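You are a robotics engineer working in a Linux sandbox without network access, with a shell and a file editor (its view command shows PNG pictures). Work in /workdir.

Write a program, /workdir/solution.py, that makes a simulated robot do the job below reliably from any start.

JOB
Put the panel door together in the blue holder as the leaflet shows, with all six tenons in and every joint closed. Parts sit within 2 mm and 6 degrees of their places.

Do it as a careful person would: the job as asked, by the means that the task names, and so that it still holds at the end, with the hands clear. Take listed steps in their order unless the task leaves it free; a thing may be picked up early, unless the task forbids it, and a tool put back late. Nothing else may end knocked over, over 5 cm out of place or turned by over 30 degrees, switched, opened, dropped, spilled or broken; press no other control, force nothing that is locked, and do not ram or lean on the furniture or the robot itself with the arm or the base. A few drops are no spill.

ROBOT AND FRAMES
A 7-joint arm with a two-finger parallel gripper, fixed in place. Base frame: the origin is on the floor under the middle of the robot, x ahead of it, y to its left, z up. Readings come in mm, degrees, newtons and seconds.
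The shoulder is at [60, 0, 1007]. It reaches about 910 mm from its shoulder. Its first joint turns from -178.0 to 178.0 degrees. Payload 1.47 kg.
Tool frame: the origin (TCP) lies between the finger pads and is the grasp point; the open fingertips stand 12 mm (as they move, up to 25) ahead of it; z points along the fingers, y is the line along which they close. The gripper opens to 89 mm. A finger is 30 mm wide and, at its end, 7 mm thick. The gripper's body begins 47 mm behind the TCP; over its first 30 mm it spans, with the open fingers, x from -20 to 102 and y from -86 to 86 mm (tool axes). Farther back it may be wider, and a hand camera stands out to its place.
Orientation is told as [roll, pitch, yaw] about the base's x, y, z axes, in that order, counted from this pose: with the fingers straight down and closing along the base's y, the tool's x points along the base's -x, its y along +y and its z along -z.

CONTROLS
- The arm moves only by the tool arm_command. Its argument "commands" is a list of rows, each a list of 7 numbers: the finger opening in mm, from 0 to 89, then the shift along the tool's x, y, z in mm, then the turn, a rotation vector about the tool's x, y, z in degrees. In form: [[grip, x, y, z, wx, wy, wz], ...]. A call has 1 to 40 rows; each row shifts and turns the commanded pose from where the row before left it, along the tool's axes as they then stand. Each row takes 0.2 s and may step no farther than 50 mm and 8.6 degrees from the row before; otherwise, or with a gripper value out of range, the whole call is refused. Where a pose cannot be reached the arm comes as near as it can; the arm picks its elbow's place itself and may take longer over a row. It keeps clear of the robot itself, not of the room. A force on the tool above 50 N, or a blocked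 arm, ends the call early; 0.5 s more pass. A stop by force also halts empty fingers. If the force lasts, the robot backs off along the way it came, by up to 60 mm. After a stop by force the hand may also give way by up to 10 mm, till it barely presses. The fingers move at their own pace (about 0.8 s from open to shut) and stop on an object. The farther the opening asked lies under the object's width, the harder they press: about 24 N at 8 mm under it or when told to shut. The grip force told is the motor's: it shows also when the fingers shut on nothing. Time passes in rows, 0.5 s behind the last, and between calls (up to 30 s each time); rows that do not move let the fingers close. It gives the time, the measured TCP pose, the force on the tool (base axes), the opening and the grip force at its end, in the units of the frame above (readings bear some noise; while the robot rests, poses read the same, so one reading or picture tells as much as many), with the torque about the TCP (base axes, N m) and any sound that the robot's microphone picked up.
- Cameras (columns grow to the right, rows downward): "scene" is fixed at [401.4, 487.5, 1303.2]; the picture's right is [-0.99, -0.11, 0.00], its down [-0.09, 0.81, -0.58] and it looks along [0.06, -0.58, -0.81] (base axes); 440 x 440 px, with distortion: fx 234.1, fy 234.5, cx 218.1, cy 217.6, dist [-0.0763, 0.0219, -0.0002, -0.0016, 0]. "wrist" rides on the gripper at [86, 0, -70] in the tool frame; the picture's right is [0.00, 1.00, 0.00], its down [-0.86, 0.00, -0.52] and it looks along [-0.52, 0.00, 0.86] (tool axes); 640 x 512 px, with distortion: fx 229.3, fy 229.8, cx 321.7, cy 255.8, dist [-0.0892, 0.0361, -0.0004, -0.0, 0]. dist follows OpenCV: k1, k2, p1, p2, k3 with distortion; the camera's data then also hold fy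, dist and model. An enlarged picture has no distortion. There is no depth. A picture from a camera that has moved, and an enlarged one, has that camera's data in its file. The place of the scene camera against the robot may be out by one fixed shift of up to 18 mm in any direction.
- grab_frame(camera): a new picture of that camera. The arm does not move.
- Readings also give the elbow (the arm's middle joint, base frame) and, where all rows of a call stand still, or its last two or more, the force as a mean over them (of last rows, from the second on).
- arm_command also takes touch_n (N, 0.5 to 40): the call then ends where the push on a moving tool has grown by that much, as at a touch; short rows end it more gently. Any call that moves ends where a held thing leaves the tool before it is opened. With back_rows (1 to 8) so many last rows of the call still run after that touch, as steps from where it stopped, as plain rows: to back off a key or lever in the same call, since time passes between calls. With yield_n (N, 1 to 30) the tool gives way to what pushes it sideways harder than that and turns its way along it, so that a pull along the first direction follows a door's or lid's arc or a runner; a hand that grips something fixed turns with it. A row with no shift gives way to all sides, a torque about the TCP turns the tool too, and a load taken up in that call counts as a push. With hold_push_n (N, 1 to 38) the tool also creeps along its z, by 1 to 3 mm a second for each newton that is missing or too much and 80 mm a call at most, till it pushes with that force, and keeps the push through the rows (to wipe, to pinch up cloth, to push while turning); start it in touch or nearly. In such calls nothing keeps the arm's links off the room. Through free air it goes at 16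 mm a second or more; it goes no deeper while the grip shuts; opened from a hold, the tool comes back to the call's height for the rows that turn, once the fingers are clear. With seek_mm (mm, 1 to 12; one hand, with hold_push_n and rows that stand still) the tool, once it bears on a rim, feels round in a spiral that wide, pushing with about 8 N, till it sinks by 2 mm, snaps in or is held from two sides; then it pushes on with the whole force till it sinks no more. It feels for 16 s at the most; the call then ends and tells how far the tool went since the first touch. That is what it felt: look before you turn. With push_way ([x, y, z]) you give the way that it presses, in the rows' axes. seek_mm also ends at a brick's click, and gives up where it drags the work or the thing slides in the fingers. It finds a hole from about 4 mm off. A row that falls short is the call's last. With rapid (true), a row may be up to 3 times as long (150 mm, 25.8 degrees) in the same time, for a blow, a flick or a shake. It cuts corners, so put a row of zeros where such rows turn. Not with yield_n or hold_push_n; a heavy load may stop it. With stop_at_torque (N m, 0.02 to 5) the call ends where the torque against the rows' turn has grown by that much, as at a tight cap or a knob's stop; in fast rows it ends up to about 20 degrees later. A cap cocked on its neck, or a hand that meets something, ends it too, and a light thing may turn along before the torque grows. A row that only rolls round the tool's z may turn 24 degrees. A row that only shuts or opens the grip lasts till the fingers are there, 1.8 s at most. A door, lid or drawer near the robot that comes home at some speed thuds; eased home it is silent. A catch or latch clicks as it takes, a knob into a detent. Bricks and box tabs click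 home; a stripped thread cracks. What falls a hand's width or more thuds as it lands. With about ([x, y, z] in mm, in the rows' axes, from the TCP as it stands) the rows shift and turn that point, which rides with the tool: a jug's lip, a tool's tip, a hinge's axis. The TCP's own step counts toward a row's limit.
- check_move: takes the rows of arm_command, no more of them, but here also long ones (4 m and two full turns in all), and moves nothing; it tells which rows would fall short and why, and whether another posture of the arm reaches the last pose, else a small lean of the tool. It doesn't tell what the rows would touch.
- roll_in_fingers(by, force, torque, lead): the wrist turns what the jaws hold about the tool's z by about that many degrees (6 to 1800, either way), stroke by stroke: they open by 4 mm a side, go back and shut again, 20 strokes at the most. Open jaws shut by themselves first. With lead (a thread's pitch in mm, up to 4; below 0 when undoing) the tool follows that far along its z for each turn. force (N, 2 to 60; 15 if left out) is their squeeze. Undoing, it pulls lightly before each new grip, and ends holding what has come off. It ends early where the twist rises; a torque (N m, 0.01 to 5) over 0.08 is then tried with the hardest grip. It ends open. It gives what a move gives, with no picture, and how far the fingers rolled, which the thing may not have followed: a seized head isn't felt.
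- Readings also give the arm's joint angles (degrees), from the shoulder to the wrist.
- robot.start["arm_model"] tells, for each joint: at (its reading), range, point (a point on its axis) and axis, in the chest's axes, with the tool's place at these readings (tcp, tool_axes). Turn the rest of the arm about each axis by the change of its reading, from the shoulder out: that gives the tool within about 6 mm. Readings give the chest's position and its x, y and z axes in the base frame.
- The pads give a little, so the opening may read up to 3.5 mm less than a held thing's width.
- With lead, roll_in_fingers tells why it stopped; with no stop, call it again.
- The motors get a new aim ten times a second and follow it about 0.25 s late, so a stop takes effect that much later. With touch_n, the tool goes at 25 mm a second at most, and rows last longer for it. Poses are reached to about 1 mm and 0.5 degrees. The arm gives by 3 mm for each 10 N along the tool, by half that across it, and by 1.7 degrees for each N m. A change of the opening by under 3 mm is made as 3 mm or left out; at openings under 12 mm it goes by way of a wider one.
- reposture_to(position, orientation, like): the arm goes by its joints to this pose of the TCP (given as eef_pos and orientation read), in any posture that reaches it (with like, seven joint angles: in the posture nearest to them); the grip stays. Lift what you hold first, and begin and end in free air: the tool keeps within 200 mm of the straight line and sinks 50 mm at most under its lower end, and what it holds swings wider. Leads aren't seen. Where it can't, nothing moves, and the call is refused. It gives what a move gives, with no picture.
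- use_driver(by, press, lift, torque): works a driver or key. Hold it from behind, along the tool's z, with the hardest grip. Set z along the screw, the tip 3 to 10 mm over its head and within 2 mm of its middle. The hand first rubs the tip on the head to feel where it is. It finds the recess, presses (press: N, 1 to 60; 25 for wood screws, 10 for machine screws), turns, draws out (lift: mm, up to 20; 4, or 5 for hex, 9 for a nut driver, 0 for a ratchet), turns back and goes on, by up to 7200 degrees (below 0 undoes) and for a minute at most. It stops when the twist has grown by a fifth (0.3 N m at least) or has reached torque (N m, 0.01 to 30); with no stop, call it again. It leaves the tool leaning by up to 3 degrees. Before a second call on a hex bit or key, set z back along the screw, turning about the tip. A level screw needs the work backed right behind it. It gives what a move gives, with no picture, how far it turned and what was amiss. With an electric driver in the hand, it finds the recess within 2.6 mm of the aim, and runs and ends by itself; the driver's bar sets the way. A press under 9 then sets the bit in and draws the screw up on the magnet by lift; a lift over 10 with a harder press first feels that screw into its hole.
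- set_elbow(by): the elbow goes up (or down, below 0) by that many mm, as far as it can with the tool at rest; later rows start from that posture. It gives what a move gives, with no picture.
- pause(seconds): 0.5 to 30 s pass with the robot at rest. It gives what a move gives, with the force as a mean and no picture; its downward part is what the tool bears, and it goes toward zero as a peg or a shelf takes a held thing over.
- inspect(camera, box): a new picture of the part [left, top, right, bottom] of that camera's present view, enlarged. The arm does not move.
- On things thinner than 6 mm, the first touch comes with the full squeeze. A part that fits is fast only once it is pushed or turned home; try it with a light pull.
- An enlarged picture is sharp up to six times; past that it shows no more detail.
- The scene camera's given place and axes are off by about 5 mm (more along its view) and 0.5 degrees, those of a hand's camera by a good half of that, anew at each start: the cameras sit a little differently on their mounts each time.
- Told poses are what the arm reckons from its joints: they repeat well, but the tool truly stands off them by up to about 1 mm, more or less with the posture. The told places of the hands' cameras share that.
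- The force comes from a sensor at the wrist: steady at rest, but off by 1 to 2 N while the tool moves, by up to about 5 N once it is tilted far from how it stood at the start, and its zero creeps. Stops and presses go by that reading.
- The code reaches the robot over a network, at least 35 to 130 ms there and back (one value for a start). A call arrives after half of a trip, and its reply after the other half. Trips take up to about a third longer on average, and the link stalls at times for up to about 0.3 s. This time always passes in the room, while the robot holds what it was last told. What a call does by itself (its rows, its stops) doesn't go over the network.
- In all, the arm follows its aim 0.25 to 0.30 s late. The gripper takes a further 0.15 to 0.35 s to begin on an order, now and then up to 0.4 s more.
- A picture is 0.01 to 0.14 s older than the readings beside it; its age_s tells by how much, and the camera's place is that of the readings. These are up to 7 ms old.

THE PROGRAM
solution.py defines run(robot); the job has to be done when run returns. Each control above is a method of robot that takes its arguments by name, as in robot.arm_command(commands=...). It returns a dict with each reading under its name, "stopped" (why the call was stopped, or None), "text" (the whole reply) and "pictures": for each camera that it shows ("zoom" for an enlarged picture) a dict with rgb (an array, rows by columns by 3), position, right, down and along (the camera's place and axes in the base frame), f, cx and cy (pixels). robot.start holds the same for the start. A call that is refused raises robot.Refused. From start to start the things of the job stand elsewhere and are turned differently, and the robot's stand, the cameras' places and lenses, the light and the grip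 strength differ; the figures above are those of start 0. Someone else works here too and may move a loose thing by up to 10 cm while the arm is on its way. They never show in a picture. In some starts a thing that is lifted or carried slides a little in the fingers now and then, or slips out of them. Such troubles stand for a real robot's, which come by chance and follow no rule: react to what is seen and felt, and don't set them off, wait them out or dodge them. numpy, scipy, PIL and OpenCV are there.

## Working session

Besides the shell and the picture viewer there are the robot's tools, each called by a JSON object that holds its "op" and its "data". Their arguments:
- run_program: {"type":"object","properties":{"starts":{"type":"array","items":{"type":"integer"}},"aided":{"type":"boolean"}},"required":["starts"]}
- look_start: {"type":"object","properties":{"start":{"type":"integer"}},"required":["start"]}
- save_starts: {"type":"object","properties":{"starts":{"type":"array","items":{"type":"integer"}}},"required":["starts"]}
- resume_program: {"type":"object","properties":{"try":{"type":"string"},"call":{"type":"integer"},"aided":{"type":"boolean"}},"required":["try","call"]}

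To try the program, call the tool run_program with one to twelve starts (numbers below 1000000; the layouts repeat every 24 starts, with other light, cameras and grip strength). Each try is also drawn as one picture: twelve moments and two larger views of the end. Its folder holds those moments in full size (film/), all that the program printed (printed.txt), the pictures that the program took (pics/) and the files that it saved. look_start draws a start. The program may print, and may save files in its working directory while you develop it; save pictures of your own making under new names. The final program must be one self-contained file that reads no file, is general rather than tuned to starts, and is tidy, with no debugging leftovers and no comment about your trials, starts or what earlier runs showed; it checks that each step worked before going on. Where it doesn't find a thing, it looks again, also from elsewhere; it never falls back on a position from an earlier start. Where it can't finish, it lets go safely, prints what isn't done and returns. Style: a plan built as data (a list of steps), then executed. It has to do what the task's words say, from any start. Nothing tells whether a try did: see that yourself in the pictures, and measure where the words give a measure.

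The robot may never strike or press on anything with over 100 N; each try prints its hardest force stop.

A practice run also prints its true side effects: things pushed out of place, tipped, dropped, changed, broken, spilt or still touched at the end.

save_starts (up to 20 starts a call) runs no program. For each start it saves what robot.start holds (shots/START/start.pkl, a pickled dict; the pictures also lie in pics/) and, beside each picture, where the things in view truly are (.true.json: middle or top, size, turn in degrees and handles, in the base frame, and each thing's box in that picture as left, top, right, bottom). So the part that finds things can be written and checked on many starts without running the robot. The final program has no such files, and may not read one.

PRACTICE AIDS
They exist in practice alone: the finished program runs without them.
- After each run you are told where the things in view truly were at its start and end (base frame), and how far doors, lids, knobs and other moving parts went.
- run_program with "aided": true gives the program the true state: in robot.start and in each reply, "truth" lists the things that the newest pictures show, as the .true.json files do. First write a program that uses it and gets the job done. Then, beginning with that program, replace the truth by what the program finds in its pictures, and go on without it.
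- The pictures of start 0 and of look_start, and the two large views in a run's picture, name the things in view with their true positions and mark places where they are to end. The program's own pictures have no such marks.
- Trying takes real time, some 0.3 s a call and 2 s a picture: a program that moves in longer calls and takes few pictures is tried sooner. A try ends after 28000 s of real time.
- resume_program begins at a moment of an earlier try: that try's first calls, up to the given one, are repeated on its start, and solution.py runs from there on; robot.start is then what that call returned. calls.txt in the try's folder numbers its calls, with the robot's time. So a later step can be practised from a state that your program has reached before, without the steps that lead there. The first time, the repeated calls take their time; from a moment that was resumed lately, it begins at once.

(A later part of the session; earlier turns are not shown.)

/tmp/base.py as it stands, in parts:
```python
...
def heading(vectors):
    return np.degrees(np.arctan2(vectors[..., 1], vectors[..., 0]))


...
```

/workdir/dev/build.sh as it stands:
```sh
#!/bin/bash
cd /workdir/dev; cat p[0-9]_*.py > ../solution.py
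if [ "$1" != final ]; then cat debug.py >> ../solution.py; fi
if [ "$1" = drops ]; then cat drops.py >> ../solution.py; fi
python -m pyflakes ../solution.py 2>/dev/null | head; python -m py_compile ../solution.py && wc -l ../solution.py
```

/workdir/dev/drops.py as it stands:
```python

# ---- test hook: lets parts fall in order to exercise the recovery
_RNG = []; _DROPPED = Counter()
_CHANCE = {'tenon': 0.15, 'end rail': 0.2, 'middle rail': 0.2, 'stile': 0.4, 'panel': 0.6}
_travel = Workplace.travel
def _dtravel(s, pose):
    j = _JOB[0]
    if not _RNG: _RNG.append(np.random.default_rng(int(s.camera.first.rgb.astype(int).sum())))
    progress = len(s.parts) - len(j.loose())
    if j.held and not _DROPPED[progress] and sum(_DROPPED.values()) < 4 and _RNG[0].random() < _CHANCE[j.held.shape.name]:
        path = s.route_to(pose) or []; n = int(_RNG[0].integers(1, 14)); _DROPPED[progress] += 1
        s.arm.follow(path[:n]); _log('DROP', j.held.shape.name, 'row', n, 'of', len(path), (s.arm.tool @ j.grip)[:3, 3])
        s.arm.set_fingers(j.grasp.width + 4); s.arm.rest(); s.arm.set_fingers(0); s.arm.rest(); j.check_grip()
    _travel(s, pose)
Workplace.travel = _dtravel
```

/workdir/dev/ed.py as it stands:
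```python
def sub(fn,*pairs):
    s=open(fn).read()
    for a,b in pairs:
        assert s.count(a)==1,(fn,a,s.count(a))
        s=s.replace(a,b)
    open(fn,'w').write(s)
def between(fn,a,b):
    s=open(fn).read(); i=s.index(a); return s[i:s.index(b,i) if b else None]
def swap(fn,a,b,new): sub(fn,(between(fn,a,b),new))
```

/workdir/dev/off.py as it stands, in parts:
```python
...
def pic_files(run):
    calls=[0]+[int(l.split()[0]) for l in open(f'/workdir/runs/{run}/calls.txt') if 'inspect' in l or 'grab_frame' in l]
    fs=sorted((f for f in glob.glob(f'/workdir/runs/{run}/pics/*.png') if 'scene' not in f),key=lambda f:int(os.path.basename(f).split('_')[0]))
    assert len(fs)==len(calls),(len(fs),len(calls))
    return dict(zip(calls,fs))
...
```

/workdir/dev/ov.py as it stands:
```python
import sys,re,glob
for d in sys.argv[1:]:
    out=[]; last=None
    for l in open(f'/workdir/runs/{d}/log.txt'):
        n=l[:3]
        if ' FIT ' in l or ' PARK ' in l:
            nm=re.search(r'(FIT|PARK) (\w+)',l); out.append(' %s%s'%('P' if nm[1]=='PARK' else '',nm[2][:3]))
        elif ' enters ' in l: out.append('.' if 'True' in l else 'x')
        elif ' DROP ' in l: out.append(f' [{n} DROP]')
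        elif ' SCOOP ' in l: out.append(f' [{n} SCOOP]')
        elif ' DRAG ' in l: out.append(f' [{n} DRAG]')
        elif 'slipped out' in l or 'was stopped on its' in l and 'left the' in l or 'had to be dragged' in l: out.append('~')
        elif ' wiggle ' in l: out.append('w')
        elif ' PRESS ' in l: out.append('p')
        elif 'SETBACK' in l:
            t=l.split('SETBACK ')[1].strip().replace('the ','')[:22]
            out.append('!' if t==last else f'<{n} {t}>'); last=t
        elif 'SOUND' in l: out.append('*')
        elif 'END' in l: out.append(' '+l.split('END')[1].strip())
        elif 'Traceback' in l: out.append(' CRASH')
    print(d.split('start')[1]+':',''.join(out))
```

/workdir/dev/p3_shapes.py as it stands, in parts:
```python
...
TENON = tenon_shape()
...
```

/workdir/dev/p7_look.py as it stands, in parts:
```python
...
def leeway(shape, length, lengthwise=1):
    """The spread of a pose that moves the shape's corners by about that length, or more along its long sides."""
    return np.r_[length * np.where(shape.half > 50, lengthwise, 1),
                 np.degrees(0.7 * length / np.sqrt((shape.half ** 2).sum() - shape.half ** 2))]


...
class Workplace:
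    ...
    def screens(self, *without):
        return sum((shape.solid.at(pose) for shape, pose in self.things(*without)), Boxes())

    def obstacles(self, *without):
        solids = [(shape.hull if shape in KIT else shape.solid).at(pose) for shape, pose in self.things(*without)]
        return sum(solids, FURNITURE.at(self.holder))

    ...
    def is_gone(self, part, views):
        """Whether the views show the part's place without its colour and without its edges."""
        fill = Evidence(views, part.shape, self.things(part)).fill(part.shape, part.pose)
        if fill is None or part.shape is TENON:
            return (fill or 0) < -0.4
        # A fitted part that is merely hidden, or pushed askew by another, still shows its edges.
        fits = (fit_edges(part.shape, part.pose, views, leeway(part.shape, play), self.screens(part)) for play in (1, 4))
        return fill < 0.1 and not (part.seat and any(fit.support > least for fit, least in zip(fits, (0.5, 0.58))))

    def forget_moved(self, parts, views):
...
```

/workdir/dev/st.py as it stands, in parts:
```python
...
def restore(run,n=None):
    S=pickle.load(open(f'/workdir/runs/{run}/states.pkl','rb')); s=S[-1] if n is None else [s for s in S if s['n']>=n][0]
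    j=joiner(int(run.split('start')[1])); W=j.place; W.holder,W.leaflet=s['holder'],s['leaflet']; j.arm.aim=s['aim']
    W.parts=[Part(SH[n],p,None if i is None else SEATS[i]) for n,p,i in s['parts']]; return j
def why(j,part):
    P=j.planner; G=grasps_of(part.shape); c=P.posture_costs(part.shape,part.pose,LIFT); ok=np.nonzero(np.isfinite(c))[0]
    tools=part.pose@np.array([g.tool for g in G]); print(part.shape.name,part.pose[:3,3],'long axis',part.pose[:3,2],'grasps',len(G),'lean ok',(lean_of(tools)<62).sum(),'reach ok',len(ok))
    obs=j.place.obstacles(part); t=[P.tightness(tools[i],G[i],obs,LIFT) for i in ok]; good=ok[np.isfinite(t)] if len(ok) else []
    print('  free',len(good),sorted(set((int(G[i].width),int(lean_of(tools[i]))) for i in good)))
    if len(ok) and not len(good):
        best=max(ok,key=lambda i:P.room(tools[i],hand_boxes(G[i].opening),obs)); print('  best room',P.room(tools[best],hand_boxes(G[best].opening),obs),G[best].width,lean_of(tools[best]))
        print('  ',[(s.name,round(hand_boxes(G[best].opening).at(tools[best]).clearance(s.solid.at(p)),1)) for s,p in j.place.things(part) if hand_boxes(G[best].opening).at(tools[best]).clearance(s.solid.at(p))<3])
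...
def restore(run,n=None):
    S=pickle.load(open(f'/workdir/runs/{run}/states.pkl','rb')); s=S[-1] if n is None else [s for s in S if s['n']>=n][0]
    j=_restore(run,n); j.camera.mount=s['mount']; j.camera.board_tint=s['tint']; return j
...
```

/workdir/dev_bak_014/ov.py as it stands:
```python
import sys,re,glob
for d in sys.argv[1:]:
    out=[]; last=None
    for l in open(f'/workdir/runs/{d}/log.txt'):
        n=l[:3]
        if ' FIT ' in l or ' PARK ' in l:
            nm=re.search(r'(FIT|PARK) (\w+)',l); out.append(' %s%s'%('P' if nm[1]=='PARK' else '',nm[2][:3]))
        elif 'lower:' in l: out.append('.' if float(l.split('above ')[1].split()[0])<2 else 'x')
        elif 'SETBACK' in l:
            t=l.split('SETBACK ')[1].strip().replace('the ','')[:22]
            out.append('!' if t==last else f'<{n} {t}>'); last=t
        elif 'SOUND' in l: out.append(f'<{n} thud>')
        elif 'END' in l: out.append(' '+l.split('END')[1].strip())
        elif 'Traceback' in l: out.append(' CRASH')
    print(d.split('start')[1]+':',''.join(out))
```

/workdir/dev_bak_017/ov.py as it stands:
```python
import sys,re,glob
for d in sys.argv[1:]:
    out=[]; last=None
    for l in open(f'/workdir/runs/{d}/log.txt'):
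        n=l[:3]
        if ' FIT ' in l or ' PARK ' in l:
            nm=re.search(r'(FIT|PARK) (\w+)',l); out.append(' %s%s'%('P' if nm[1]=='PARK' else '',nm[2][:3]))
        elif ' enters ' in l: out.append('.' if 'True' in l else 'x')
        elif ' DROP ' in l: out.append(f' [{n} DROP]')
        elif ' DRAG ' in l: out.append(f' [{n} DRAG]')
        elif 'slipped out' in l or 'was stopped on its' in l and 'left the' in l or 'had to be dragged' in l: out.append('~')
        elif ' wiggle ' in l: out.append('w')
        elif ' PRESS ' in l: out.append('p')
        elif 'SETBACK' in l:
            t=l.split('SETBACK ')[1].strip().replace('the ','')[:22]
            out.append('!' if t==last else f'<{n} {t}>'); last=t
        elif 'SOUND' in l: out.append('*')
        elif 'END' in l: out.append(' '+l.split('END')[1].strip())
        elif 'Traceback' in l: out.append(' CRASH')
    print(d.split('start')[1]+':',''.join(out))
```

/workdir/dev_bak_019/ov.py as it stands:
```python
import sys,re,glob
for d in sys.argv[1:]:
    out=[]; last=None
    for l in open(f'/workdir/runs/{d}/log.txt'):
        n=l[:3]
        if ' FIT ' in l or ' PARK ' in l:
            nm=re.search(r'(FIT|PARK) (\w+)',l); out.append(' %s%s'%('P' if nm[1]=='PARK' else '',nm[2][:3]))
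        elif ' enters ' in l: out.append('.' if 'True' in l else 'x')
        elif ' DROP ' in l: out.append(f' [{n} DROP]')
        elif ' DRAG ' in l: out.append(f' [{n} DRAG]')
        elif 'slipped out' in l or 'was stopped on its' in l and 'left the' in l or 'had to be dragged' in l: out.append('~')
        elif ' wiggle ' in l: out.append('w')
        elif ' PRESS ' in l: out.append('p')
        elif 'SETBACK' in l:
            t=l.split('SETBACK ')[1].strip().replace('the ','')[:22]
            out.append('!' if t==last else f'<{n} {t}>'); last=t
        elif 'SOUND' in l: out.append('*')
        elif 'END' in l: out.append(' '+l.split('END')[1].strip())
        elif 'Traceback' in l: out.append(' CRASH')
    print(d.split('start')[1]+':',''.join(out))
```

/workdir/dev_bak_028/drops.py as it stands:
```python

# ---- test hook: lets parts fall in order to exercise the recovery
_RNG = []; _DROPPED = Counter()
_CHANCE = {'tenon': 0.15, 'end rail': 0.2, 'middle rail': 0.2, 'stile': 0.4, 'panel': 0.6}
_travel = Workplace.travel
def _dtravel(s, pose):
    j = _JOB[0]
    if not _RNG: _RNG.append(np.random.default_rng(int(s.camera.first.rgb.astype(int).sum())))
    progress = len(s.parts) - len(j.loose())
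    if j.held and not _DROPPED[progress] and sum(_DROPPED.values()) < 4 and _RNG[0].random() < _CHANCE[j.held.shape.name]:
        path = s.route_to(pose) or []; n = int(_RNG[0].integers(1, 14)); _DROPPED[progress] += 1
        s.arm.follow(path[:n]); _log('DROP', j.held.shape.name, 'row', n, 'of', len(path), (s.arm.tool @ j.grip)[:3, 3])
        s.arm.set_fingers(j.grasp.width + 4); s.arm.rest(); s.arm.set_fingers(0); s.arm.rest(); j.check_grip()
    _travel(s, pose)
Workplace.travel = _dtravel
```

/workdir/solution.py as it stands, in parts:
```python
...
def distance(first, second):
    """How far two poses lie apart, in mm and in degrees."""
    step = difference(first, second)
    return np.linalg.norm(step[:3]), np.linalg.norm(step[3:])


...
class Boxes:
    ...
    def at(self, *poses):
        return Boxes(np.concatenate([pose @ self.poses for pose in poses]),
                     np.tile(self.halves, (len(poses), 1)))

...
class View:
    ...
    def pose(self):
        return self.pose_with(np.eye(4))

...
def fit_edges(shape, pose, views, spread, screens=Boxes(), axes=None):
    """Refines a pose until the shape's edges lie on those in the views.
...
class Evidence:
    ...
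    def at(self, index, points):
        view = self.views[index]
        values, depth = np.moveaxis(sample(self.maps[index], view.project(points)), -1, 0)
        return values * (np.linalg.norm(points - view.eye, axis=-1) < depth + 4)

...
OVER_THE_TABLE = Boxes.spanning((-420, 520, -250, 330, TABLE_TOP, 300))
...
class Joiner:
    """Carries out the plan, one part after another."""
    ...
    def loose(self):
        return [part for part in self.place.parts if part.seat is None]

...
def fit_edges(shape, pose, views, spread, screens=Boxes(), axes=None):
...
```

```bash
cd /workdir/dev; export PYTHONPATH=.:$PYTHONPATH; python - <<'E'
from ed import *
sub('p7_look.py',
('''        # A fitted part that is merely hidden, or pushed askew by another, still shows its edges.
        fits = (fit_edges(part.shape, part.pose, views, leeway(part.shape, play), self.screens(part)) for play in (1, 4))
        return fill < 0.1 and not (part.seat and any(fit.support > least for fit, least in zip(fits, (0.5, 0.58))))
''','''        # A fitted part that is partly hidden, or pushed askew by another, still shows its edges.
        return fill < 0.1 and not (part.seat and any(
            fit_edges(part.shape, part.pose, views, leeway(part.shape, play), self.screens(part)).support > least
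            for play, least in ((1, 0.5), (4, 0.58))))
'''))
E
cat > pushes.py <<'E'

# ---- test hook: pushes each fallen part once
_PUSHED = set(); _advance = Joiner.advance
def _padvance(s, seats):
    for p in s.loose():
        key = (p.shape.name, len(s.place.parts) - len(s.loose()))
        if abs(p.pose[2, 2]) < 0.5 and key not in _PUSHED and p.shape is seats[0].shape:
            _PUSHED.add(key); _ct = s.planner.can_take
            s.planner.can_take = lambda sh, end, obs: distance(end, p.pose)[0] > 50 and _ct(sh, end, obs)
            push = s.planner.push(p.shape, p.pose, s.place.obstacles(p), OVER_THE_TABLE.at(s.place.holder)); s.planner.can_take = _ct
            if push: s.push(p, *push)
    _advance(s, seats)
Joiner.advance = _padvance
E
sed -i "s/^_CHANCE = .*/_CHANCE = {'tenon': 0.25, 'end rail': 0.2, 'middle rail': 0.2, 'stile': 0.5, 'panel': 0.5}/" drops.py; ./build.sh drops; cat pushes.py >> ../solution.py
```

```text
2179 ../solution.py
```

{"op": "run_program", "data": {"starts": [107,108,109,110,111,112,114,116], "aided": true}}

```text
start 107: the program ran to its end; ended at 2842 s after 1073 calls; force stops 0; side effects: none; picture: runs/029_start107/film.png
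truly, at the start (base frame, mm): door stile middle [560.0, 130.0, 769.0], turned -90.0 degrees; door stile middle [485.0, 130.0, 769.0], turned -90.0 degrees; end rail middle [445.0, 317.0, 811.0], turned 116.0 degrees; middle rail middle [646.0, 492.0, 811.0], turned -133.0 degrees; end rail middle [645.0, 354.0, 811.0], turned 53.0 degrees; loose tenon middle [470.0, 465.0, 767.0], turned -90.0 degrees; loose tenon middle [470.0, 415.0, 767.0], turned -90.0 degrees; loose tenon middle [470.0, 365.0, 767.0], turned -90.0 degrees; loose tenon middle [525.0, 465.0, 767.0], turned -90.0 degrees; loose tenon middle [525.0, 415.0, 767.0], turned -90.0 degrees; loose tenon middle [525.0, 365.0, 767.0], turned -90.0 degrees; door panel middle [532.0, -170.0, 818.0], turned -90.0 degrees; door panel middle [632.0, -170.0, 818.0], turned -90.0 degrees; door parts board middle [595.0, 130.0, 755.0], turned -90.0 degrees; door holder middle [655.0, 130.0, 763.0], turned -90.0 degrees
truly, at the end (base frame, mm): door stile middle [655.0, 129.0, 779.0], turned -90.0 degrees; door stile middle [485.0, 130.0, 769.0], turned -90.0 degrees; end rail middle [654.0, 279.0, 861.0], turned -90.0 degrees; middle rail middle [655.0, 129.0, 861.0], turned -90.0 degrees; end rail middle [656.0, -20.0, 861.0], turned 90.0 degrees; loose tenon middle [513.0, 419.0, 779.0], turned -110.0 degrees; loose tenon middle [624.0, -96.0, 753.0], turned 158.0 degrees; loose tenon middle [525.0, 415.0, 767.0], turned -91.0 degrees; door panel middle [655.0, 54.0, 861.0], turned 90.0 degrees; door panel middle [655.0, 205.0, 861.0], turned 90.0 degrees; door parts board middle [595.0, 130.0, 755.0], turned -90.0 degrees; door holder middle [655.0, 130.0, 763.0], turned -90.0 degrees; door leaflet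 middle [877.0, 137.0, 873.0], turned -89.0 degrees
Setback: the arm was stopped on its way (stopped in row 8: the held thing left the tool; the commanded pose is now the measured one).
Setback: the tenon slipped out of the fingers.
Setback: the tenon slipped out of the fingers.
Setback: the tenon had to be pushed to where it can be taken.
Setback: the tenon had to be pushed to where it can be taken.
Setback: the tenon had to be pushed to where it can be taken.
Setback: the arm was stopped on its way (stopped in row 15: the held thing left the tool; the commanded pose is now the measured one).
Setback: the tenon slipped out of the fingers.
Setback: the arm was stopped on its way (stopped in row 18: the held thing left the tool; the commanded pose is now the measured one).
Setback: the tenon slipped out of the fingers.
Setback: the panel slipped out of the fingers.
Setback: the panel is not where it was.
Setback: the panel is not where it was.
Setback: the panel had to be pushed to where it can be taken.
Setback: the panel slipped out of the fingers.
Setback: the tenon was missed.
Setback: the tenon was missed.
Setback: the tenon was missed.
Setback: the tenon was missed.
Setback: the tenon was missed.
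Setback: the tenon was missed.
Setback: the tenon was missed.
Setback: the tenon was missed.
Not done: three tenons into the rails.
Not done: upper stile onto the tenons.
Not done: closing the joints.

start 108: the program ran to its end; ended at 1234 s after 585 calls; force stops 0; side effects: none; picture: runs/029_start108/film.png
truly, at the start (base frame, mm): door stile middle [510.0, 30.0, 769.0], turned -90.0 degrees; door stile middle [435.0, 30.0, 769.0], turned -90.0 degrees; end rail middle [518.0, 383.0, 811.0], turned 99.0 degrees; middle rail middle [635.0, 270.0, 811.0], turned -174.0 degrees; end rail middle [614.0, 410.0, 811.0], turned -164.0 degrees; loose tenon middle [420.0, 365.0, 767.0], turned -90.0 degrees; loose tenon middle [420.0, 315.0, 767.0], turned -90.0 degrees; loose tenon middle [420.0, 265.0, 767.0], turned -90.0 degrees; loose tenon middle [475.0, 365.0, 767.0], turned -90.0 degrees; loose tenon middle [475.0, 315.0, 767.0], turned -90.0 degrees; loose tenon middle [475.0, 265.0, 767.0], turned -90.0 degrees; door panel middle [482.0, -270.0, 818.0], turned -90.0 degrees; door panel middle [582.0, -270.0, 818.0], turned -90.0 degrees; door parts board middle [545.0, 30.0, 755.0], turned -90.0 degrees; door holder middle [605.0, 30.0, 763.0], turned -90.0 degrees
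truly, at the end (base frame, mm): door stile middle [605.0, 31.0, 779.0], turned -90.0 degrees; door stile middle [606.0, 31.0, 944.0], turned -90.0 degrees; end rail middle [605.0, -120.0, 861.0], turned 90.0 degrees; middle rail middle [606.0, 31.0, 861.0], turned -90.0 degrees; end rail middle [606.0, 181.0, 861.0], turned -90.0 degrees; door panel middle [605.0, -44.0, 861.0], turned -90.0 degrees; door panel middle [606.0, 105.0, 861.0], turned -90.0 degrees; door holder middle [605.0, 30.0, 763.0], turned -90.0 degrees; door parts board middle [545.0, 30.0, 755.0], turned -90.0 degrees
Setback: the tenon did not stay in place.
Setback: the tenon slipped out of the fingers.
Setback: the end rail slipped out of the fingers.
Setback: the panel slipped out of the fingers.
Setback: the stile slipped out of the fingers.
The door is put together.

start 109: the program ran to its end; ended at 1304 s after 629 calls; force stops 0; side effects: dr rail on the floor; picture: runs/029_start109/film.png
truly, at the start (base frame, mm): door stile middle [460.0, 130.0, 769.0], turned -90.0 degrees; door stile middle [385.0, 130.0, 769.0], turned -90.0 degrees; end rail middle [435.0, 557.0, 802.0], turned -142.0 degrees; middle rail middle [545.0, 501.0, 811.0], turned 24.0 degrees; end rail middle [613.0, 356.0, 811.0], turned 27.0 degrees; loose tenon middle [370.0, 465.0, 767.0], turned -90.0 degrees; loose tenon middle [370.0, 415.0, 767.0], turned -90.0 degrees; loose tenon middle [370.0, 365.0, 767.0], turned -90.0 degrees; loose tenon middle [425.0, 465.0, 767.0], turned -90.0 degrees; loose tenon middle [425.0, 415.0, 767.0], turned -90.0 degrees; loose tenon middle [425.0, 365.0, 767.0], turned -90.0 degrees; door panel middle [432.0, -170.0, 818.0], turned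 -90.0 degrees; door panel middle [532.0, -170.0, 818.0], turned -90.0 degrees; door parts board middle [495.0, 130.0, 755.0], turned -90.0 degrees
truly, at the end (base frame, mm): door stile middle [556.0, 130.0, 779.0], turned -90.0 degrees; door stile middle [385.0, 130.0, 769.0], turned -90.0 degrees; end rail middle [321.0, 625.0, 10.0], turned 144.0 degrees; middle rail middle [556.0, 131.0, 861.0], turned -90.0 degrees; end rail middle [556.0, -20.0, 861.0], turned 90.0 degrees; loose tenon middle [556.0, 280.0, 799.0], turned -90.0 degrees; loose tenon middle [425.0, 465.0, 767.0], turned -90.0 degrees; loose tenon middle [425.0, 415.0, 767.0], turned -90.0 degrees; loose tenon middle [425.0, 365.0, 767.0], turned -90.0 degrees; door panel middle [432.0, -170.0, 818.0], turned -90.0 degrees; door panel middle [533.0, -170.0, 818.0], turned -90.0 degrees
Setback: the stile slipped out of the fingers.
Setback: the middle rail slipped out of the fingers.
Setback: the middle rail slipped out of the fingers.
Setback: the middle rail does not go in.
Setback: the end rail slipped out of the fingers.
Setback: no end rail is in sight.
Setback: no end rail is in sight.
Setback: no end rail can be taken as it lies.
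Setback: no end rail can be taken as it lies.
Setback: no end rail can be taken as it lies.
Setback: no end rail is in sight.
Setback: no end rail is in sight.
Not done: three rails onto the tenons, grooves inward.
Not done: two panels down the grooves.
Not done: three tenons into the rails.
Not done: upper stile onto the tenons.
Not done: closing the joints.

start 110: the program ran to its end; ended at 1345 s after 597 calls; force stops 0; side effects: none; picture: runs/029_start110/film.png
truly, at the start (base frame, mm): door stile middle [560.0, 30.0, 769.0], turned -90.0 degrees; door stile middle [485.0, 30.0, 769.0], turned -90.0 degrees; end rail middle [729.0, 119.0, 811.0], turned -145.0 degrees; middle rail middle [648.0, 399.0, 811.0], turned 4.0 degrees; end rail middle [640.0, 266.0, 811.0], turned -176.0 degrees; loose tenon middle [470.0, 365.0, 767.0], turned -90.0 degrees; loose tenon middle [470.0, 315.0, 767.0], turned -90.0 degrees; loose tenon middle [470.0, 265.0, 767.0], turned -90.0 degrees; loose tenon middle [525.0, 365.0, 767.0], turned -90.0 degrees; loose tenon middle [525.0, 315.0, 767.0], turned -90.0 degrees; loose tenon middle [525.0, 265.0, 767.0], turned -90.0 degrees; door panel middle [532.0, -270.0, 818.0], turned -90.0 degrees; door panel middle [633.0, -270.0, 818.0], turned -90.0 degrees
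truly, at the end (base frame, mm): door stile middle [655.0, 29.0, 779.0], turned -90.0 degrees; door stile middle [656.0, 29.0, 944.0], turned -90.0 degrees; end rail middle [655.0, -121.0, 861.0], turned 90.0 degrees; middle rail middle [655.0, 29.0, 861.0], turned 90.0 degrees; end rail middle [656.0, 179.0, 861.0], turned -90.0 degrees; door panel middle [655.0, 103.0, 861.0], turned -90.0 degrees; door panel middle [655.0, -45.0, 861.0], turned -90.0 degrees; door holder middle [655.0, 30.0, 763.0], turned -90.0 degrees; door parts board middle [595.0, 30.0, 755.0], turned -90.0 degrees
Setback: the stile slipped out of the fingers.
Setback: the tenon slipped out of the fingers.
Setback: the end rail slipped out of the fingers.
Setback: the panel slipped out of the fingers.
Setback: the panel had to be pushed to where it can be taken.
Setback: the panel had to be pushed to where it can be taken.
The door is put together.

start 111: the program ran to its end; ended at 1472 s after 650 calls; force stops 0; side effects: dr rail on the floor; picture: runs/029_start111/film.png
truly, at the start (base frame, mm): door stile middle [460.0, -20.0, 769.0], turned -90.0 degrees; door stile middle [385.0, -20.0, 769.0], turned -90.0 degrees; end rail middle [455.0, 396.0, 802.0], turned 2.0 degrees; middle rail middle [589.0, 213.0, 811.0], turned 148.0 degrees; end rail middle [684.0, 251.0, 802.0], turned 99.0 degrees; loose tenon middle [370.0, 315.0, 767.0], turned -90.0 degrees; loose tenon middle [370.0, 265.0, 767.0], turned -90.0 degrees; loose tenon middle [370.0, 215.0, 767.0], turned -90.0 degrees; loose tenon middle [425.0, 315.0, 767.0], turned -90.0 degrees; loose tenon middle [425.0, 265.0, 767.0], turned -90.0 degrees; loose tenon middle [425.0, 215.0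, 767.0], turned -90.0 degrees; door panel middle [432.0, -320.0, 818.0], turned -90.0 degrees; door panel middle [532.0, -320.0, 818.0], turned -90.0 degrees; door parts board middle [495.0, -20.0, 755.0], turned -90.0 degrees; door holder middle [555.0, -20.0, 763.0], turned -90.0 degrees
truly, at the end (base frame, mm): door stile middle [554.0, -20.0, 779.0], turned 90.0 degrees; door stile middle [385.0, -20.0, 769.0], turned -90.0 degrees; middle rail middle [554.0, -20.0, 861.0], turned 90.0 degrees; end rail middle [554.0, 131.0, 861.0], turned -90.0 degrees; loose tenon middle [370.0, 215.0, 767.0], turned -90.0 degrees; loose tenon middle [425.0, 315.0, 767.0], turned -90.0 degrees; loose tenon middle [555.0, -170.0, 799.0], turned 90.0 degrees; loose tenon middle [425.0, 215.0, 767.0], turned -90.0 degrees; door panel middle [432.0, -320.0, 818.0], turned -90.0 degrees; door panel middle [532.0, -320.0, 818.0], turned -90.0 degrees
Setback: the stile slipped out of the fingers.
Setback: the stile had to be pushed to where it can be taken.
Setback: the arm was stopped on its way (stopped in row 17: the held thing left the tool; the commanded pose is now the measured one).
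Setback: the stile slipped out of the fingers.
Setback: the tenon slipped out of the fingers.
Setback: the arm was stopped on its way (stopped in row 8: the held thing left the tool; the commanded pose is now the measured one).
Setback: the end rail slipped out of the fingers.
Setback: no end rail is in sight.
Setback: no end rail is in sight.
Setback: no end rail is in sight.
Setback: no end rail is in sight.
Setback: no end rail is in sight.
Setback: no end rail is in sight.
Setback: no end rail is in sight.
Setback: no end rail is in sight.
Not done: three rails onto the tenons, grooves inward.
Not done: two panels down the grooves.
Not done: three tenons into the rails.
Not done: upper stile onto the tenons.
Not done: closing the joints.

start 112: the program ran to its end; ended at 1585 s after 709 calls; force stops 0; side effects: none; picture: runs/029_start112/film.png
truly, at the start (base frame, mm): door stile middle [460.0, 130.0, 769.0], turned -90.0 degrees; door stile middle [385.0, 130.0, 769.0], turned -90.0 degrees; end rail middle [331.0, 348.0, 811.0], turned -136.0 degrees; middle rail middle [601.0, 495.0, 811.0], turned -77.0 degrees; end rail middle [686.0, 465.0, 802.0], turned 74.0 degrees; loose tenon middle [370.0, 465.0, 767.0], turned -90.0 degrees; loose tenon middle [370.0, 415.0, 767.0], turned -90.0 degrees; loose tenon middle [370.0, 365.0, 767.0], turned -90.0 degrees; loose tenon middle [425.0, 465.0, 767.0], turned -90.0 degrees; loose tenon middle [425.0, 415.0, 767.0], turned -90.0 degrees; loose tenon middle [425.0, 365.0, 767.0], turned -90.0 degrees; door panel middle [432.0, -170.0, 818.0], turned -90.0 degrees; door panel middle [532.0, -170.0, 818.0], turned -90.0 degrees
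truly, at the end (base frame, mm): door stile middle [555.0, 131.0, 779.0], turned -90.0 degrees; door stile middle [556.0, 130.0, 944.0], turned -90.0 degrees; end rail middle [555.0, 280.0, 861.0], turned -89.0 degrees; middle rail middle [555.0, 130.0, 861.0], turned -90.0 degrees; end rail middle [555.0, -20.0, 861.0], turned 90.0 degrees; door panel middle [556.0, 205.0, 861.0], turned -90.0 degrees; door panel middle [555.0, 55.0, 861.0], turned -90.0 degrees; door holder middle [555.0, 130.0, 763.0], turned -90.0 degrees; door parts board middle [495.0, 130.0, 755.0], turned -90.0 degrees
Setback: the tenon slipped out of the fingers.
Setback: the tenon slipped out of the fingers.
Setback: the panel slipped out of the fingers.
Setback: the panel is not where it was.
Setback: the panel slipped out of the fingers.
Setback: the panel has been moved.
Setback: the panel had to be pushed to where it can be taken.
Setback: the panel slipped out of the fingers.
The door is put together.

start 114: the program ran to its end; ended at 1379 s after 632 calls; force stops 0; side effects: none; picture: runs/029_start114/film.png
truly, at the start (base frame, mm): door stile middle [560.0, -20.0, 769.0], turned -90.0 degrees; door stile middle [485.0, -20.0, 769.0], turned -90.0 degrees; end rail middle [733.0, 70.0, 811.0], turned -56.0 degrees; middle rail middle [751.0, 214.0, 811.0], turned -178.0 degrees; end rail middle [846.0, 339.0, 760.0], turned -169.0 degrees; loose tenon middle [470.0, 315.0, 767.0], turned -90.0 degrees; loose tenon middle [470.0, 265.0, 767.0], turned -90.0 degrees; loose tenon middle [470.0, 215.0, 767.0], turned -90.0 degrees; loose tenon middle [525.0, 315.0, 767.0], turned -90.0 degrees; loose tenon middle [525.0, 265.0, 767.0], turned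 -90.0 degrees; loose tenon middle [525.0, 215.0, 767.0], turned -90.0 degrees; door panel middle [532.0, -320.0, 818.0], turned -90.0 degrees; door panel middle [632.0, -320.0, 818.0], turned -90.0 degrees; door parts board middle [595.0, -20.0, 755.0], turned -90.0 degrees; door holder middle [655.0, -20.0, 763.0], turned -90.0 degrees; door leaflet middle [902.0, -12.0, 873.0], turned -85.0 degrees
truly, at the end (base frame, mm): door stile middle [655.0, -20.0, 779.0], turned 90.0 degrees; door stile middle [655.0, -20.0, 944.0], turned -90.0 degrees; end rail middle [655.0, -170.0, 861.0], turned 90.0 degrees; middle rail middle [655.0, -20.0, 861.0], turned 90.0 degrees; end rail middle [655.0, 131.0, 861.0], turned -90.0 degrees; door panel middle [655.0, 56.0, 861.0], turned 90.0 degrees; door panel middle [655.0, -96.0, 861.0], turned -90.0 degrees; door parts board middle [595.0, -20.0, 755.0], turned -90.0 degrees; door holder middle [655.0, -20.0, 763.0], turned -90.0 degrees
Setback: the stile slipped out of the fingers.
Setback: the tenon slipped out of the fingers.
Setback: the tenon had to be pushed to where it can be taken.
Setback: the end rail slipped out of the fingers.
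Setback: the panel slipped out of the fingers.
The door is put together.

start 116: the program ran to its end; ended at 1201 s after 559 calls; force stops 0; side effects: none; picture: runs/029_start116/film.png
truly, at the start (base frame, mm): door stile middle [519.0, -24.0, 769.0], turned 98.0 degrees; door stile middle [435.0, 30.0, 769.0], turned -90.0 degrees; end rail middle [561.0, 262.0, 811.0], turned 16.0 degrees; middle rail middle [794.0, 413.0, 760.0], turned -179.0 degrees; end rail middle [631.0, 266.0, 811.0], turned 116.0 degrees; loose tenon middle [420.0, 365.0, 767.0], turned -90.0 degrees; loose tenon middle [420.0, 315.0, 767.0], turned -90.0 degrees; loose tenon middle [420.0, 265.0, 767.0], turned -90.0 degrees; loose tenon middle [475.0, 365.0, 767.0], turned -90.0 degrees; loose tenon middle [475.0, 315.0, 767.0], turned -90.0 degrees; loose tenon middle [475.0, 265.0, 767.0], turned -90.0 degrees; door panel middle [482.0, -270.0, 818.0], turned -90.0 degrees; door panel middle [582.0, -270.0, 818.0], turned -90.0 degrees; door parts board middle [545.0, 30.0, 755.0], turned -90.0 degrees; door holder middle [605.0, 30.0, 763.0], turned -90.0 degrees; door leaflet middle [839.0, -45.0, 873.0], turned -88.0 degrees
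truly, at the end (base frame, mm): door stile middle [605.0, 30.0, 779.0], turned -90.0 degrees; door stile middle [606.0, 30.0, 944.0], turned -90.0 degrees; end rail middle [605.0, -120.0, 861.0], turned 92.0 degrees; middle rail middle [605.0, 30.0, 861.0], turned 89.0 degrees; end rail middle [606.0, 179.0, 861.0], turned -90.0 degrees; door panel middle [605.0, -44.0, 861.0], turned -90.0 degrees; door panel middle [606.0, 105.0, 861.0], turned 90.0 degrees; door holder middle [605.0, 30.0, 763.0], turned -90.0 degrees; door parts board middle [545.0, 30.0, 755.0], turned -90.0 degrees; door leaflet middle [839.0, -45.0, 873.0], turned -88.0 degrees
Setback: the tenon slipped out of the fingers.
Setback: the end rail slipped out of the fingers.
Setback: the panel slipped out of the fingers.
Setback: the tenon slipped out of the fingers.
The door is put together.
```

```bash
cd /workdir/dev; python ov.py 029_start{107,108,109,110,111,112,114,116}; grep -E "FIT|PARK|SCOOP|PUSH|RISE|DROP|SETBACK|TRUTH|REFUSED|SOUND" ../runs/029_start111/log.txt | cut -c1-200 | awk '$1>=45 && $1<=175' | head -50;  grep -E "FIT|PARK|SCOOP|PUSH|RISE|DROP|SETBACK|TRUTH|REFUSED|SOUND|picked" ../runs/029_start111/log.txt | cut -c1-200 | grep -B8 -A4 "in row 8"
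```

```text
107:  sti. ten~~ tenw. ten [145 DROP]*~<181 tenon had to be pushed>!! Pten~~ Pten*~~ ten. ten. mid. end. end. pan [516 DROP]*~ pan<561 panel is not where it > pan.p [606 SCOOP]!<641 panel had to be pushed> [665 SCOOP]www. pan [710 DROP]*~ [752 SCOOP]. pan. ten<818 tenon was missed> ten! ten! ten! ten! ten! ten! ten! real 4475 cpu 1171
108:  stiw. tenwww.<095 tenon did not stay in > ten [147 DROP]~ tenw. ten. ten. end. mid. end [309 DROP]~ end. pan.p pan~ pan. ten. ten. ten. sti [523 DROP]*~ sti.p real 2298 cpu 354
109:  sti [062 DROP]~ ten. ten. ten. mid [156 DROP]*~ Pmid. end. mid [230 DROP]~ midwwwxxwwwxwwwxxxwwwxwwwxxxxwwwx<357 middle rail does not g>. midwwwxwwwx.p end [440 DROP]**~<472 no end rail is in sigh>!<538 no end rail can be tak>!!<600 no end rail is in sigh>! real 2568 cpu 385
110:  sti [058 DROP]~ ten. ten [111 DROP]~ ten. tenw. mid. end [208 DROP]~ end. end. pan [293 DROP]*~<329 panel had to be pushed> pan.p! [435 SCOOP]. pan.p ten. ten. ten. sti.p real 2608 cpu 434
111:  sti [058 DROP]~<084 stile had to be pushed> Psti. sti*~~ Psti. sti. ten. ten. ten [293 DROP]*~ ten. end*~*~ end. mid.<433 no end rail is in sigh>!!!!!!! real 2463 cpu 487
112:  sti. ten [078 DROP]~ tenw. ten [152 DROP]~ ten. ten. end.p mid. end. pan [314 DROP]*~ pan<361 panel is not where it > pan~ pan.p pan<475 panel has been moved><504 panel had to be pushed> [528 SCOOP] [542 DROP]~ pan.p ten. ten. ten. sti.p real 2926 cpu 537
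114:  sti [058 DROP]~ stiww. ten [121 DROP]~<165 tenon had to be pushed> Pten. ten. ten. ten. end [303 DROP]*~ Pend. mid. end. end. pan [430 DROP]*~ pan. pan.p ten. ten. ten. sti.p real 2586 cpu 357
116:  sti. ten. ten [104 DROP]*~ ten. ten. mid. end. end [238 DROP]*~ end. pan.p pan [330 DROP]*~ pan.p ten. ten [421 DROP]*~ Pten. ten. ten. sti.p real 2266 cpu 319
057   129 TRUTH door stile [461. -20. 805.] {'yaw': -90.0, 'tilt': 0}
058   131 TRUTH door stile [556. -21. 836.] {'yaw': -90.0, 'tilt': 0}
058   131 DROP stile row 5 of 5 [555.95 -20.19 835.83]
059   132 TRUTH door stile [490. -21. 759.] {'yaw': -90.0, 'tilt': 90}
062   136 SETBACK the stile slipped out of the fingers
080   178 PUSH stile@[489.8 -20.5 758.5] yaw-90 tilt90.0 [-31.99  55.43   0.  ] lean 0
083   192 TRUTH door stile [464.  -8. 759.] {'yaw': -96.0, 'tilt': 90}
084   193 SETBACK the stile had to be pushed to where it can be taken
104   243 PARK stile@[463.9  -8.  758.5] yaw84 tilt90.0 -> [ 615.8  -300.07  918.47] w40 lean 45/45 cost 7.4
115   268 TRUTH door stile [463.  -8. 795.] {'yaw': -96.0, 'tilt': 90}
116   275 TRUTH door stile [ 616. -300.  972.] {'yaw': 163.0, 'tilt': 90}
118   278 TRUTH door stile [ 616. -298.  935.] {'yaw': 154.0, 'tilt': 90}
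119   279 TRUTH door stile [ 616. -298.  930.] {'yaw': 154.0, 'tilt': 90}
121   282 TRUTH door stile [ 616. -298.  919.] {'yaw': 179.0, 'tilt': 90}
130   301 FIT stile@[ 615.5 -300.6  918.5] yaw138 tilt90.0 -> [ 0.  0. 20.] w20 lean 60/30 cost 3.9 [ 9.45  0.   11.6 ]
143   329 TRUTH door stile [ 615. -299.  954.] {'yaw': 157.0, 'tilt': 90}
144   333 TRUTH door stile [643. -49. 762.] {'yaw': 102.0, 'tilt': 99}
144   333   SOUND ['heard: thud']
144   333 SETBACK the arm was stopped on its way (stopped in row 17: the held thing left the tool; the commanded pose is now the measured one)
145   334 SETBACK the stile slipped out of the fingers
343   766 TRUTH loose tenon [ 554. -170.  813.] {'yaw': 90.0, 'tilt': 0}
345   769 TRUTH loose tenon [ 554. -170.  803.] {'yaw': 90.0, 'tilt': 0}
346   770 TRUTH loose tenon [ 555. -170.  799.] {'yaw': 90.0, 'tilt': 0}
348   772 FIT end rail@[455.7 396.3 802. ] yaw3 tilt0.0 -> [-150.     0.   102.5] w20 lean 0/0 cost 0.3 [ 0.  0. 48.]
359   792 TRUTH end rail [456. 395. 837.] {'yaw': 2.0, 'tilt': 0}
359   792   picked gap 20.0 F [ 0.5 -0.3 -0.3] q [ -2.  34.  58. 100. -32.  64.  64.]
360   795 TRUTH end rail [454. 469. 454.] {'yaw': -10.0, 'tilt': 102}
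360   795   SOUND ['heard: thud, thud']
360   795 SETBACK the arm was stopped on its way (stopped in row 8: the held thing left the tool; the commanded pose is now the measured one)
361   796 TRUTH end rail [649. 552.  10.] {'yaw': -135.0, 'tilt': 90}
361   796   SOUND ['heard: thud, thud, thud, thud']
361   796 SETBACK the end rail slipped out of the fingers
393   866 FIT end rail@[684.6 251.1 802. ] yaw99 tilt180.0 -> [-150.     0.   102.5] w20 lean 0/0 cost 0.3 [  0.   0. -48.]
```

```bash
cd /workdir/dev; grep -E "FIT|PARK|SCOOP|PUSH|RISE|DROP|SETBACK|TRUTH.*tenon|REFUSED|stop:" ../runs/029_start107/log.txt | cut -c1-190 | grep -E "PUSH|FIT ten|PARK|SETBACK|DROP|tilt': (9|8|[1-7][0-9])" | head -70
```

```text
064   143 FIT tenon@[470.7 464.9 766.7] yaw-90 tilt0.0 -> [150.    0.   39.5] w8 lean 0/0 cost 0.6 [ 0.  0. 12.]
076   177 SETBACK the arm was stopped on its way (stopped in row 8: the held thing left the tool; the commanded pose is now the measured one)
077   178 SETBACK the tenon slipped out of the fingers
109   250 FIT tenon@[470.8 414.9 766.8] yaw-90 tilt0.0 -> [150.    0.   39.5] w8 lean 0/0 cost 0.6 [ 0.  0. 12.]
133   312 FIT tenon@[525.8 464.9 766.6] yaw-90 tilt0.0 -> [ 0.   0.  39.5] w8 lean 0/0 cost 0.5 [ 0.  0. 12.]
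145   342 DROP tenon row 9 of 17 [609.44 318.79 921.3 ]
146   344 TRUTH loose tenon [587. 321. 753.] {'yaw': -94.0, 'tilt': 90}
149   349 SETBACK the tenon slipped out of the fingers
177   416 PUSH tenon@[587.  321.1 752.9] yaw-94 tilt90.0 [-36.18 -52.79   0.  ] lean 20
180   433 TRUTH loose tenon [561. 273. 753.] {'yaw': -123.0, 'tilt': 90}
181   434 SETBACK the tenon had to be pushed to where it can be taken
209   499 PUSH tenon@[561.  273.1 753.2] yaw-123 tilt90.0 [ 20.22 -12.93   0.  ] lean 0
212   539 TRUTH loose tenon [579. 261. 753.] {'yaw': -123.0, 'tilt': 90}
213   540 SETBACK the tenon had to be pushed to where it can be taken
265   675 PUSH tenon@[579.4 261.1 752.9] yaw57 tilt90.0 [12.95 20.2   0.  ] lean 0
268   710 TRUTH loose tenon [589. 276. 753.] {'yaw': -123.0, 'tilt': 90}
269   712 SETBACK the tenon had to be pushed to where it can be taken
297   769 PARK tenon@[589.5 276.  753. ] yaw57 tilt90.0 -> [ 455.81 -109.53  766.88] w20 lean 30/60 cost 12.3
306   797 TRUTH loose tenon [590. 277. 789.] {'yaw': -121.0, 'tilt': 90}
307   801 TRUTH loose tenon [585.  61. 753.] {'yaw': 155.0, 'tilt': 90}
307   801 SETBACK the arm was stopped on its way (stopped in row 15: the held thing left the tool; the commanded pose is now the measured one)
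308   802 SETBACK the tenon slipped out of the fingers
336   861 PARK tenon@[585.3  61.  753.3] yaw-25 tilt90.0 -> [ 455.81 -109.53  766.88] w20 lean 30/60 cost 12.2
345   887 TRUTH loose tenon [585.  62. 788.] {'yaw': 156.0, 'tilt': 90}
346   892 TRUTH loose tenon [610. -82. 753.] {'yaw': 169.0, 'tilt': 90}
346   892 SETBACK the arm was stopped on its way (stopped in row 18: the held thing left the tool; the commanded pose is now the measured one)
347   893 SETBACK the tenon slipped out of the fingers
399  1029 FIT tenon@[525.6 364.7 767.4] yaw-90 tilt0.0 -> [ 0.   0.  39.5] w8 lean 0/0 cost 0.5 [ 0.  0. 12.]
420  1095 FIT tenon@[470.6 364.9 767.5] yaw-90 tilt0.0 -> [-150.     0.    39.5] w8 lean 15/15 cost 1.7 [-0.65  0.   12.2 ]
516  1313 DROP panel row 5 of 32 [ 532.41 -169.53 1012.58]
520  1318 SETBACK the panel slipped out of the fingers
561  1452 SETBACK the panel is not where it was
611  1572 SETBACK the panel is not where it was
637  1656 PUSH panel@[ 600.6 -170.7  775.2] yaw90 tilt89.4 [-0.01 64.    0.  ] lean 0
641  1677 SETBACK the panel had to be pushed to where it can be taken
674  1774 TRUTH loose tenon [624. -96. 753.] {'yaw': 158.0, 'tilt': 90}
710  1862 DROP panel row 11 of 32 [ 561.89 -114.2   982.48]
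714  1868 SETBACK the panel slipped out of the fingers
806  2097 FIT tenon@[525.4 414.9 767.8] yaw-90 tilt0.0 -> [150.    0.  164.5] w20 lean 0/0 cost 5.7 [ 0.  4. 15.]
818  2139 SETBACK the tenon was missed
834  2172 FIT tenon@[525.6 415.  767.7] yaw-90 tilt0.0 -> [150.    0.  164.5] w20 lean 0/0 cost 6.7 [ 0.  4. 15.]
846  2217 SETBACK the tenon was missed
862  2251 FIT tenon@[525.2 414.7 767.8] yaw-90 tilt0.0 -> [150.    0.  164.5] w20 lean 0/0 cost 7.7 [ 0.  4. 15.]
874  2299 SETBACK the tenon was missed
920  2412 FIT tenon@[525.2 414.8 767.3] yaw-90 tilt0.0 -> [150.    0.  164.5] w20 lean 0/0 cost 8.7 [ 0.  4. 15.]
932  2457 SETBACK the tenon was missed
948  2490 FIT tenon@[525.5 414.6 767.4] yaw-90 tilt0.0 -> [150.    0.  164.5] w20 lean 0/0 cost 9.7 [ 0.  4. 15.]
962  2536 SETBACK the tenon was missed
978  2570 FIT tenon@[525.7 414.9 767.2] yaw-90 tilt0.0 -> [150.    0.  164.5] w20 lean 0/0 cost 10.7 [ 0.  4. 15.]
990  2611 SETBACK the tenon was missed
1032  2708 FIT tenon@[525.4 415.  767.7] yaw-90 tilt0.0 -> [150.    0.  164.5] w20 lean 0/0 cost 11.7 [ 0.  4. 15.]
1044  2755 SETBACK the tenon was missed
1060  2789 FIT tenon@[525.5 414.7 767.6] yaw-90 tilt0.0 -> [150.    0.  164.5] w20 lean 0/0 cost 12.7 [ 0.  4. 15.]
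1072  2839 SETBACK the tenon was missed
```

```bash
cd /workdir/dev; awk '$1>=800 && $1<=834' ../runs/029_start107/log.txt | cut -c1-260 | grep -v "fit look_for"; grep "TRUTH.*tenon" ../runs/029_start107/log.txt | awk '$1>=75 && $1<=110' ; grep STOCK ../runs/029_start107/log.txt | cut -c1-400 | sed -n 2,3p; ls ../runs/029_start107/pics | grep -E "^81[0-9]"
```

```text
800  2082   lower: above 123.99 off [0.43 0.34] dF [ 0.2  0.1 -0.2] dT [ 0.05 -0.02 -0.01]
801  2084 TRUTH door panel [656.  54. 979.] {'yaw': 91.0, 'tilt': 180}
801  2084   lower: above 119.29 off [ 0.13 -0.06] dF [ 0.4 -0.2  0.2] dT [0.05 0.01 0.  ]
801  2084   enters True
802  2093 TRUTH door panel [656.  54. 861.] {'yaw': 91.0, 'tilt': 180}
803  2094   stop: stopped in row 5: touch [0.3 0.3 1.3] gap 5.9
803  2094   lower: above 1.29 off [0.62 0.02] dF [-0.7  0.   1.6] dT [0.2  0.   0.04]
806  2097   fit release panel [806] [ 0.03  0.34 -1.34  0.37  0.16 -0.13] sup 0.92/0.85 n 252
806  2097   released [-0.34 -0.04  1.34]
806  2097 FIT tenon@[525.4 414.9 767.8] yaw-90 tilt0.0 -> [150.    0.  164.5] w20 lean 0/0 cost 5.7 [ 0.  4. 15.]
808  2122   fit measure_mouth assembly [808] [ 1.04 -0.57 -0.38  0.   -0.09 -0.18] sup 0.81/0.91 n 319
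813  2130   fit refit tenon [810, 813] [-0.07 -0.29 -0.75  1.9  -0.1   0.09] sup 0.97/0.93 n 480
813  2130   fit refit tenon [810, 813] [-0.02 -0.6   0.05  0.01 -0.   -0.09] sup 0.96/0.94 n 479
813  2130   fit examine tenon [810] [ 0.07  0.27  0.07  0.91 -0.04 -0.05] sup 0.95/0.93 n 252
813  2130   fit examine tenon [813] [-0.02  0.26  0.05  0.66 -0.14  0.13] sup 0.96/0.95 n 227
818  2139 SETBACK the tenon was missed
834  2172 STOCK [655.58 130.66 758.88] True ['stile@[485.4 130.7 768.9] yaw90 tilt180.0', 'tenon@[623.3 -95.7 753.7] yaw-22 tilt90.0'] 13
834  2172 FIT tenon@[525.6 415.  767.7] yaw-90 tilt0.0 -> [150.    0.  164.5] w20 lean 0/0 cost 6.7 [ 0.  4. 15.]
075   175 TRUTH loose tenon [471. 464. 802.] {'yaw': -90.0, 'tilt': 1}
076   177 TRUTH loose tenon [513. 419. 779.] {'yaw': -111.0, 'tilt': 0}
109   250 STOCK [655.58 130.66 758.88] True ['panel@[ 632.1 -170.1  818.7] yaw-90 tilt2.0', 'panel@[ 532.1 -170.1  818.8] yaw-90 tilt2.1', 'stile@[485.6 130.7 768.9] yaw90 tilt180.0', 'end rail@[445.4 317.7 811.4] yaw116 tilt180.0', 'middle rail@[646.7 492.8 811.4] yaw47 tilt0.0', 'end rail@[645.4 354.4 811.4] yaw54 tilt0.0'] 13
177   416 STOCK [655.58 130.66 758.88] True ['panel@[ 632.1 -170.1  818.7] yaw-90 tilt2.0', 'panel@[ 532.1 -170.1  818.8] yaw-90 tilt2.1', 'stile@[485.6 130.7 768.9] yaw90 tilt180.0', 'end rail@[445.4 317.7 811.4] yaw116 tilt180.0', 'middle rail@[646.7 492.8 811.4] yaw47 tilt0.0', 'end rail@[645.4 354.4 811.4] yaw54 tilt0.0', 'tenon@[587.  321.1 752.9] yaw-94 tilt90.0'] 13
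810_zoom.json
810_zoom.png
812_zoom.json
812_zoom.png
813_wrist.json
813_wrist.png
815_zoom.json
815_zoom.png
```

```bash
cd /workdir/dev; sed -n 812,820p ../runs/029_start107/calls.txt | cut -c1-420; python - <<'E'
import cv2,numpy as np
d='/workdir/runs/029_start107/pics/'
ims=[cv2.resize(cv2.imread(d+n),(560,448)) for n in ('812_zoom.png','815_zoom.png')]
cv2.imwrite('/tmp/a.png',np.concatenate(ims,1))
E
```

```text
812 2129.7 s arm_command
813 2129.9 s inspect
814 2131.3 s arm_command
815 2133.8 s arm_command
816 2135.5 s arm_command
817 2137.2 s arm_command
818 2138.7 s arm_command
819 2141.8 s arm_command
820 2141.9 s grab_frame
```

View /tmp/a.png

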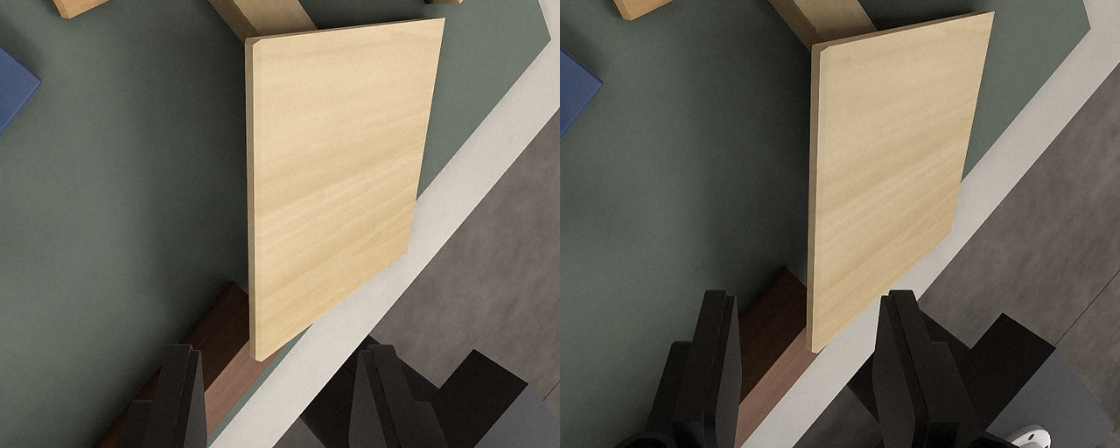

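```bash
cd /workdir/dev; export PYTHONPATH=.:$PYTHONPATH; python - <<'E'
from st import *
P=pic_files('029_start107')
ims=[cv2.resize(cv2.imread(P[n]),(560,448)) for n in (810,813)]
cv2.imwrite('/tmp/a.png',np.concatenate(ims,1))
j=restore('029_start107',806)
for p in j.loose(): print(p.shape.name,p.pose[:3,3],heading(p.pose[:3,0]),p.pose[2,2])
p=[p for p in j.loose() if p.shape is TENON]
for q in p: why(j,q)
E
```

```text
tenon [525.42 414.86 767.76] -90.05780913960893 0.999999999999982
stile [485.4  130.72 768.89] 89.98249617595016 -0.9999999993937846
tenon [513.02 418.47 779.24] 68.95525422911477 0.9999999903741926
tenon [623.34 -95.7  753.65] -22.10155883766721 -1.3519959610191709e-05
tenon [525.42 414.86 767.76] long axis [0. 0. 1.] grasps 5366 lean ok 1894 reach ok 884
  free 4 [(20, 0), (20, 15)]
tenon [513.02 418.47 779.24] long axis [-0.  0.  1.] grasps 5366 lean ok 1894 reach ok 644
  free 78 [(8, 0), (8, 14), (8, 15), (8, 30), (8, 45), (8, 60), (20, 0), (20, 14), (20, 15), (20, 29), (20, 30), (20, 45), (20, 60)]
tenon [623.34 -95.7  753.65] long axis [ 0.38  0.93 -0.  ] grasps 5366 lean ok 620 reach ok 68
  free 3 [(20, 14), (20, 29), (20, 44)]
```

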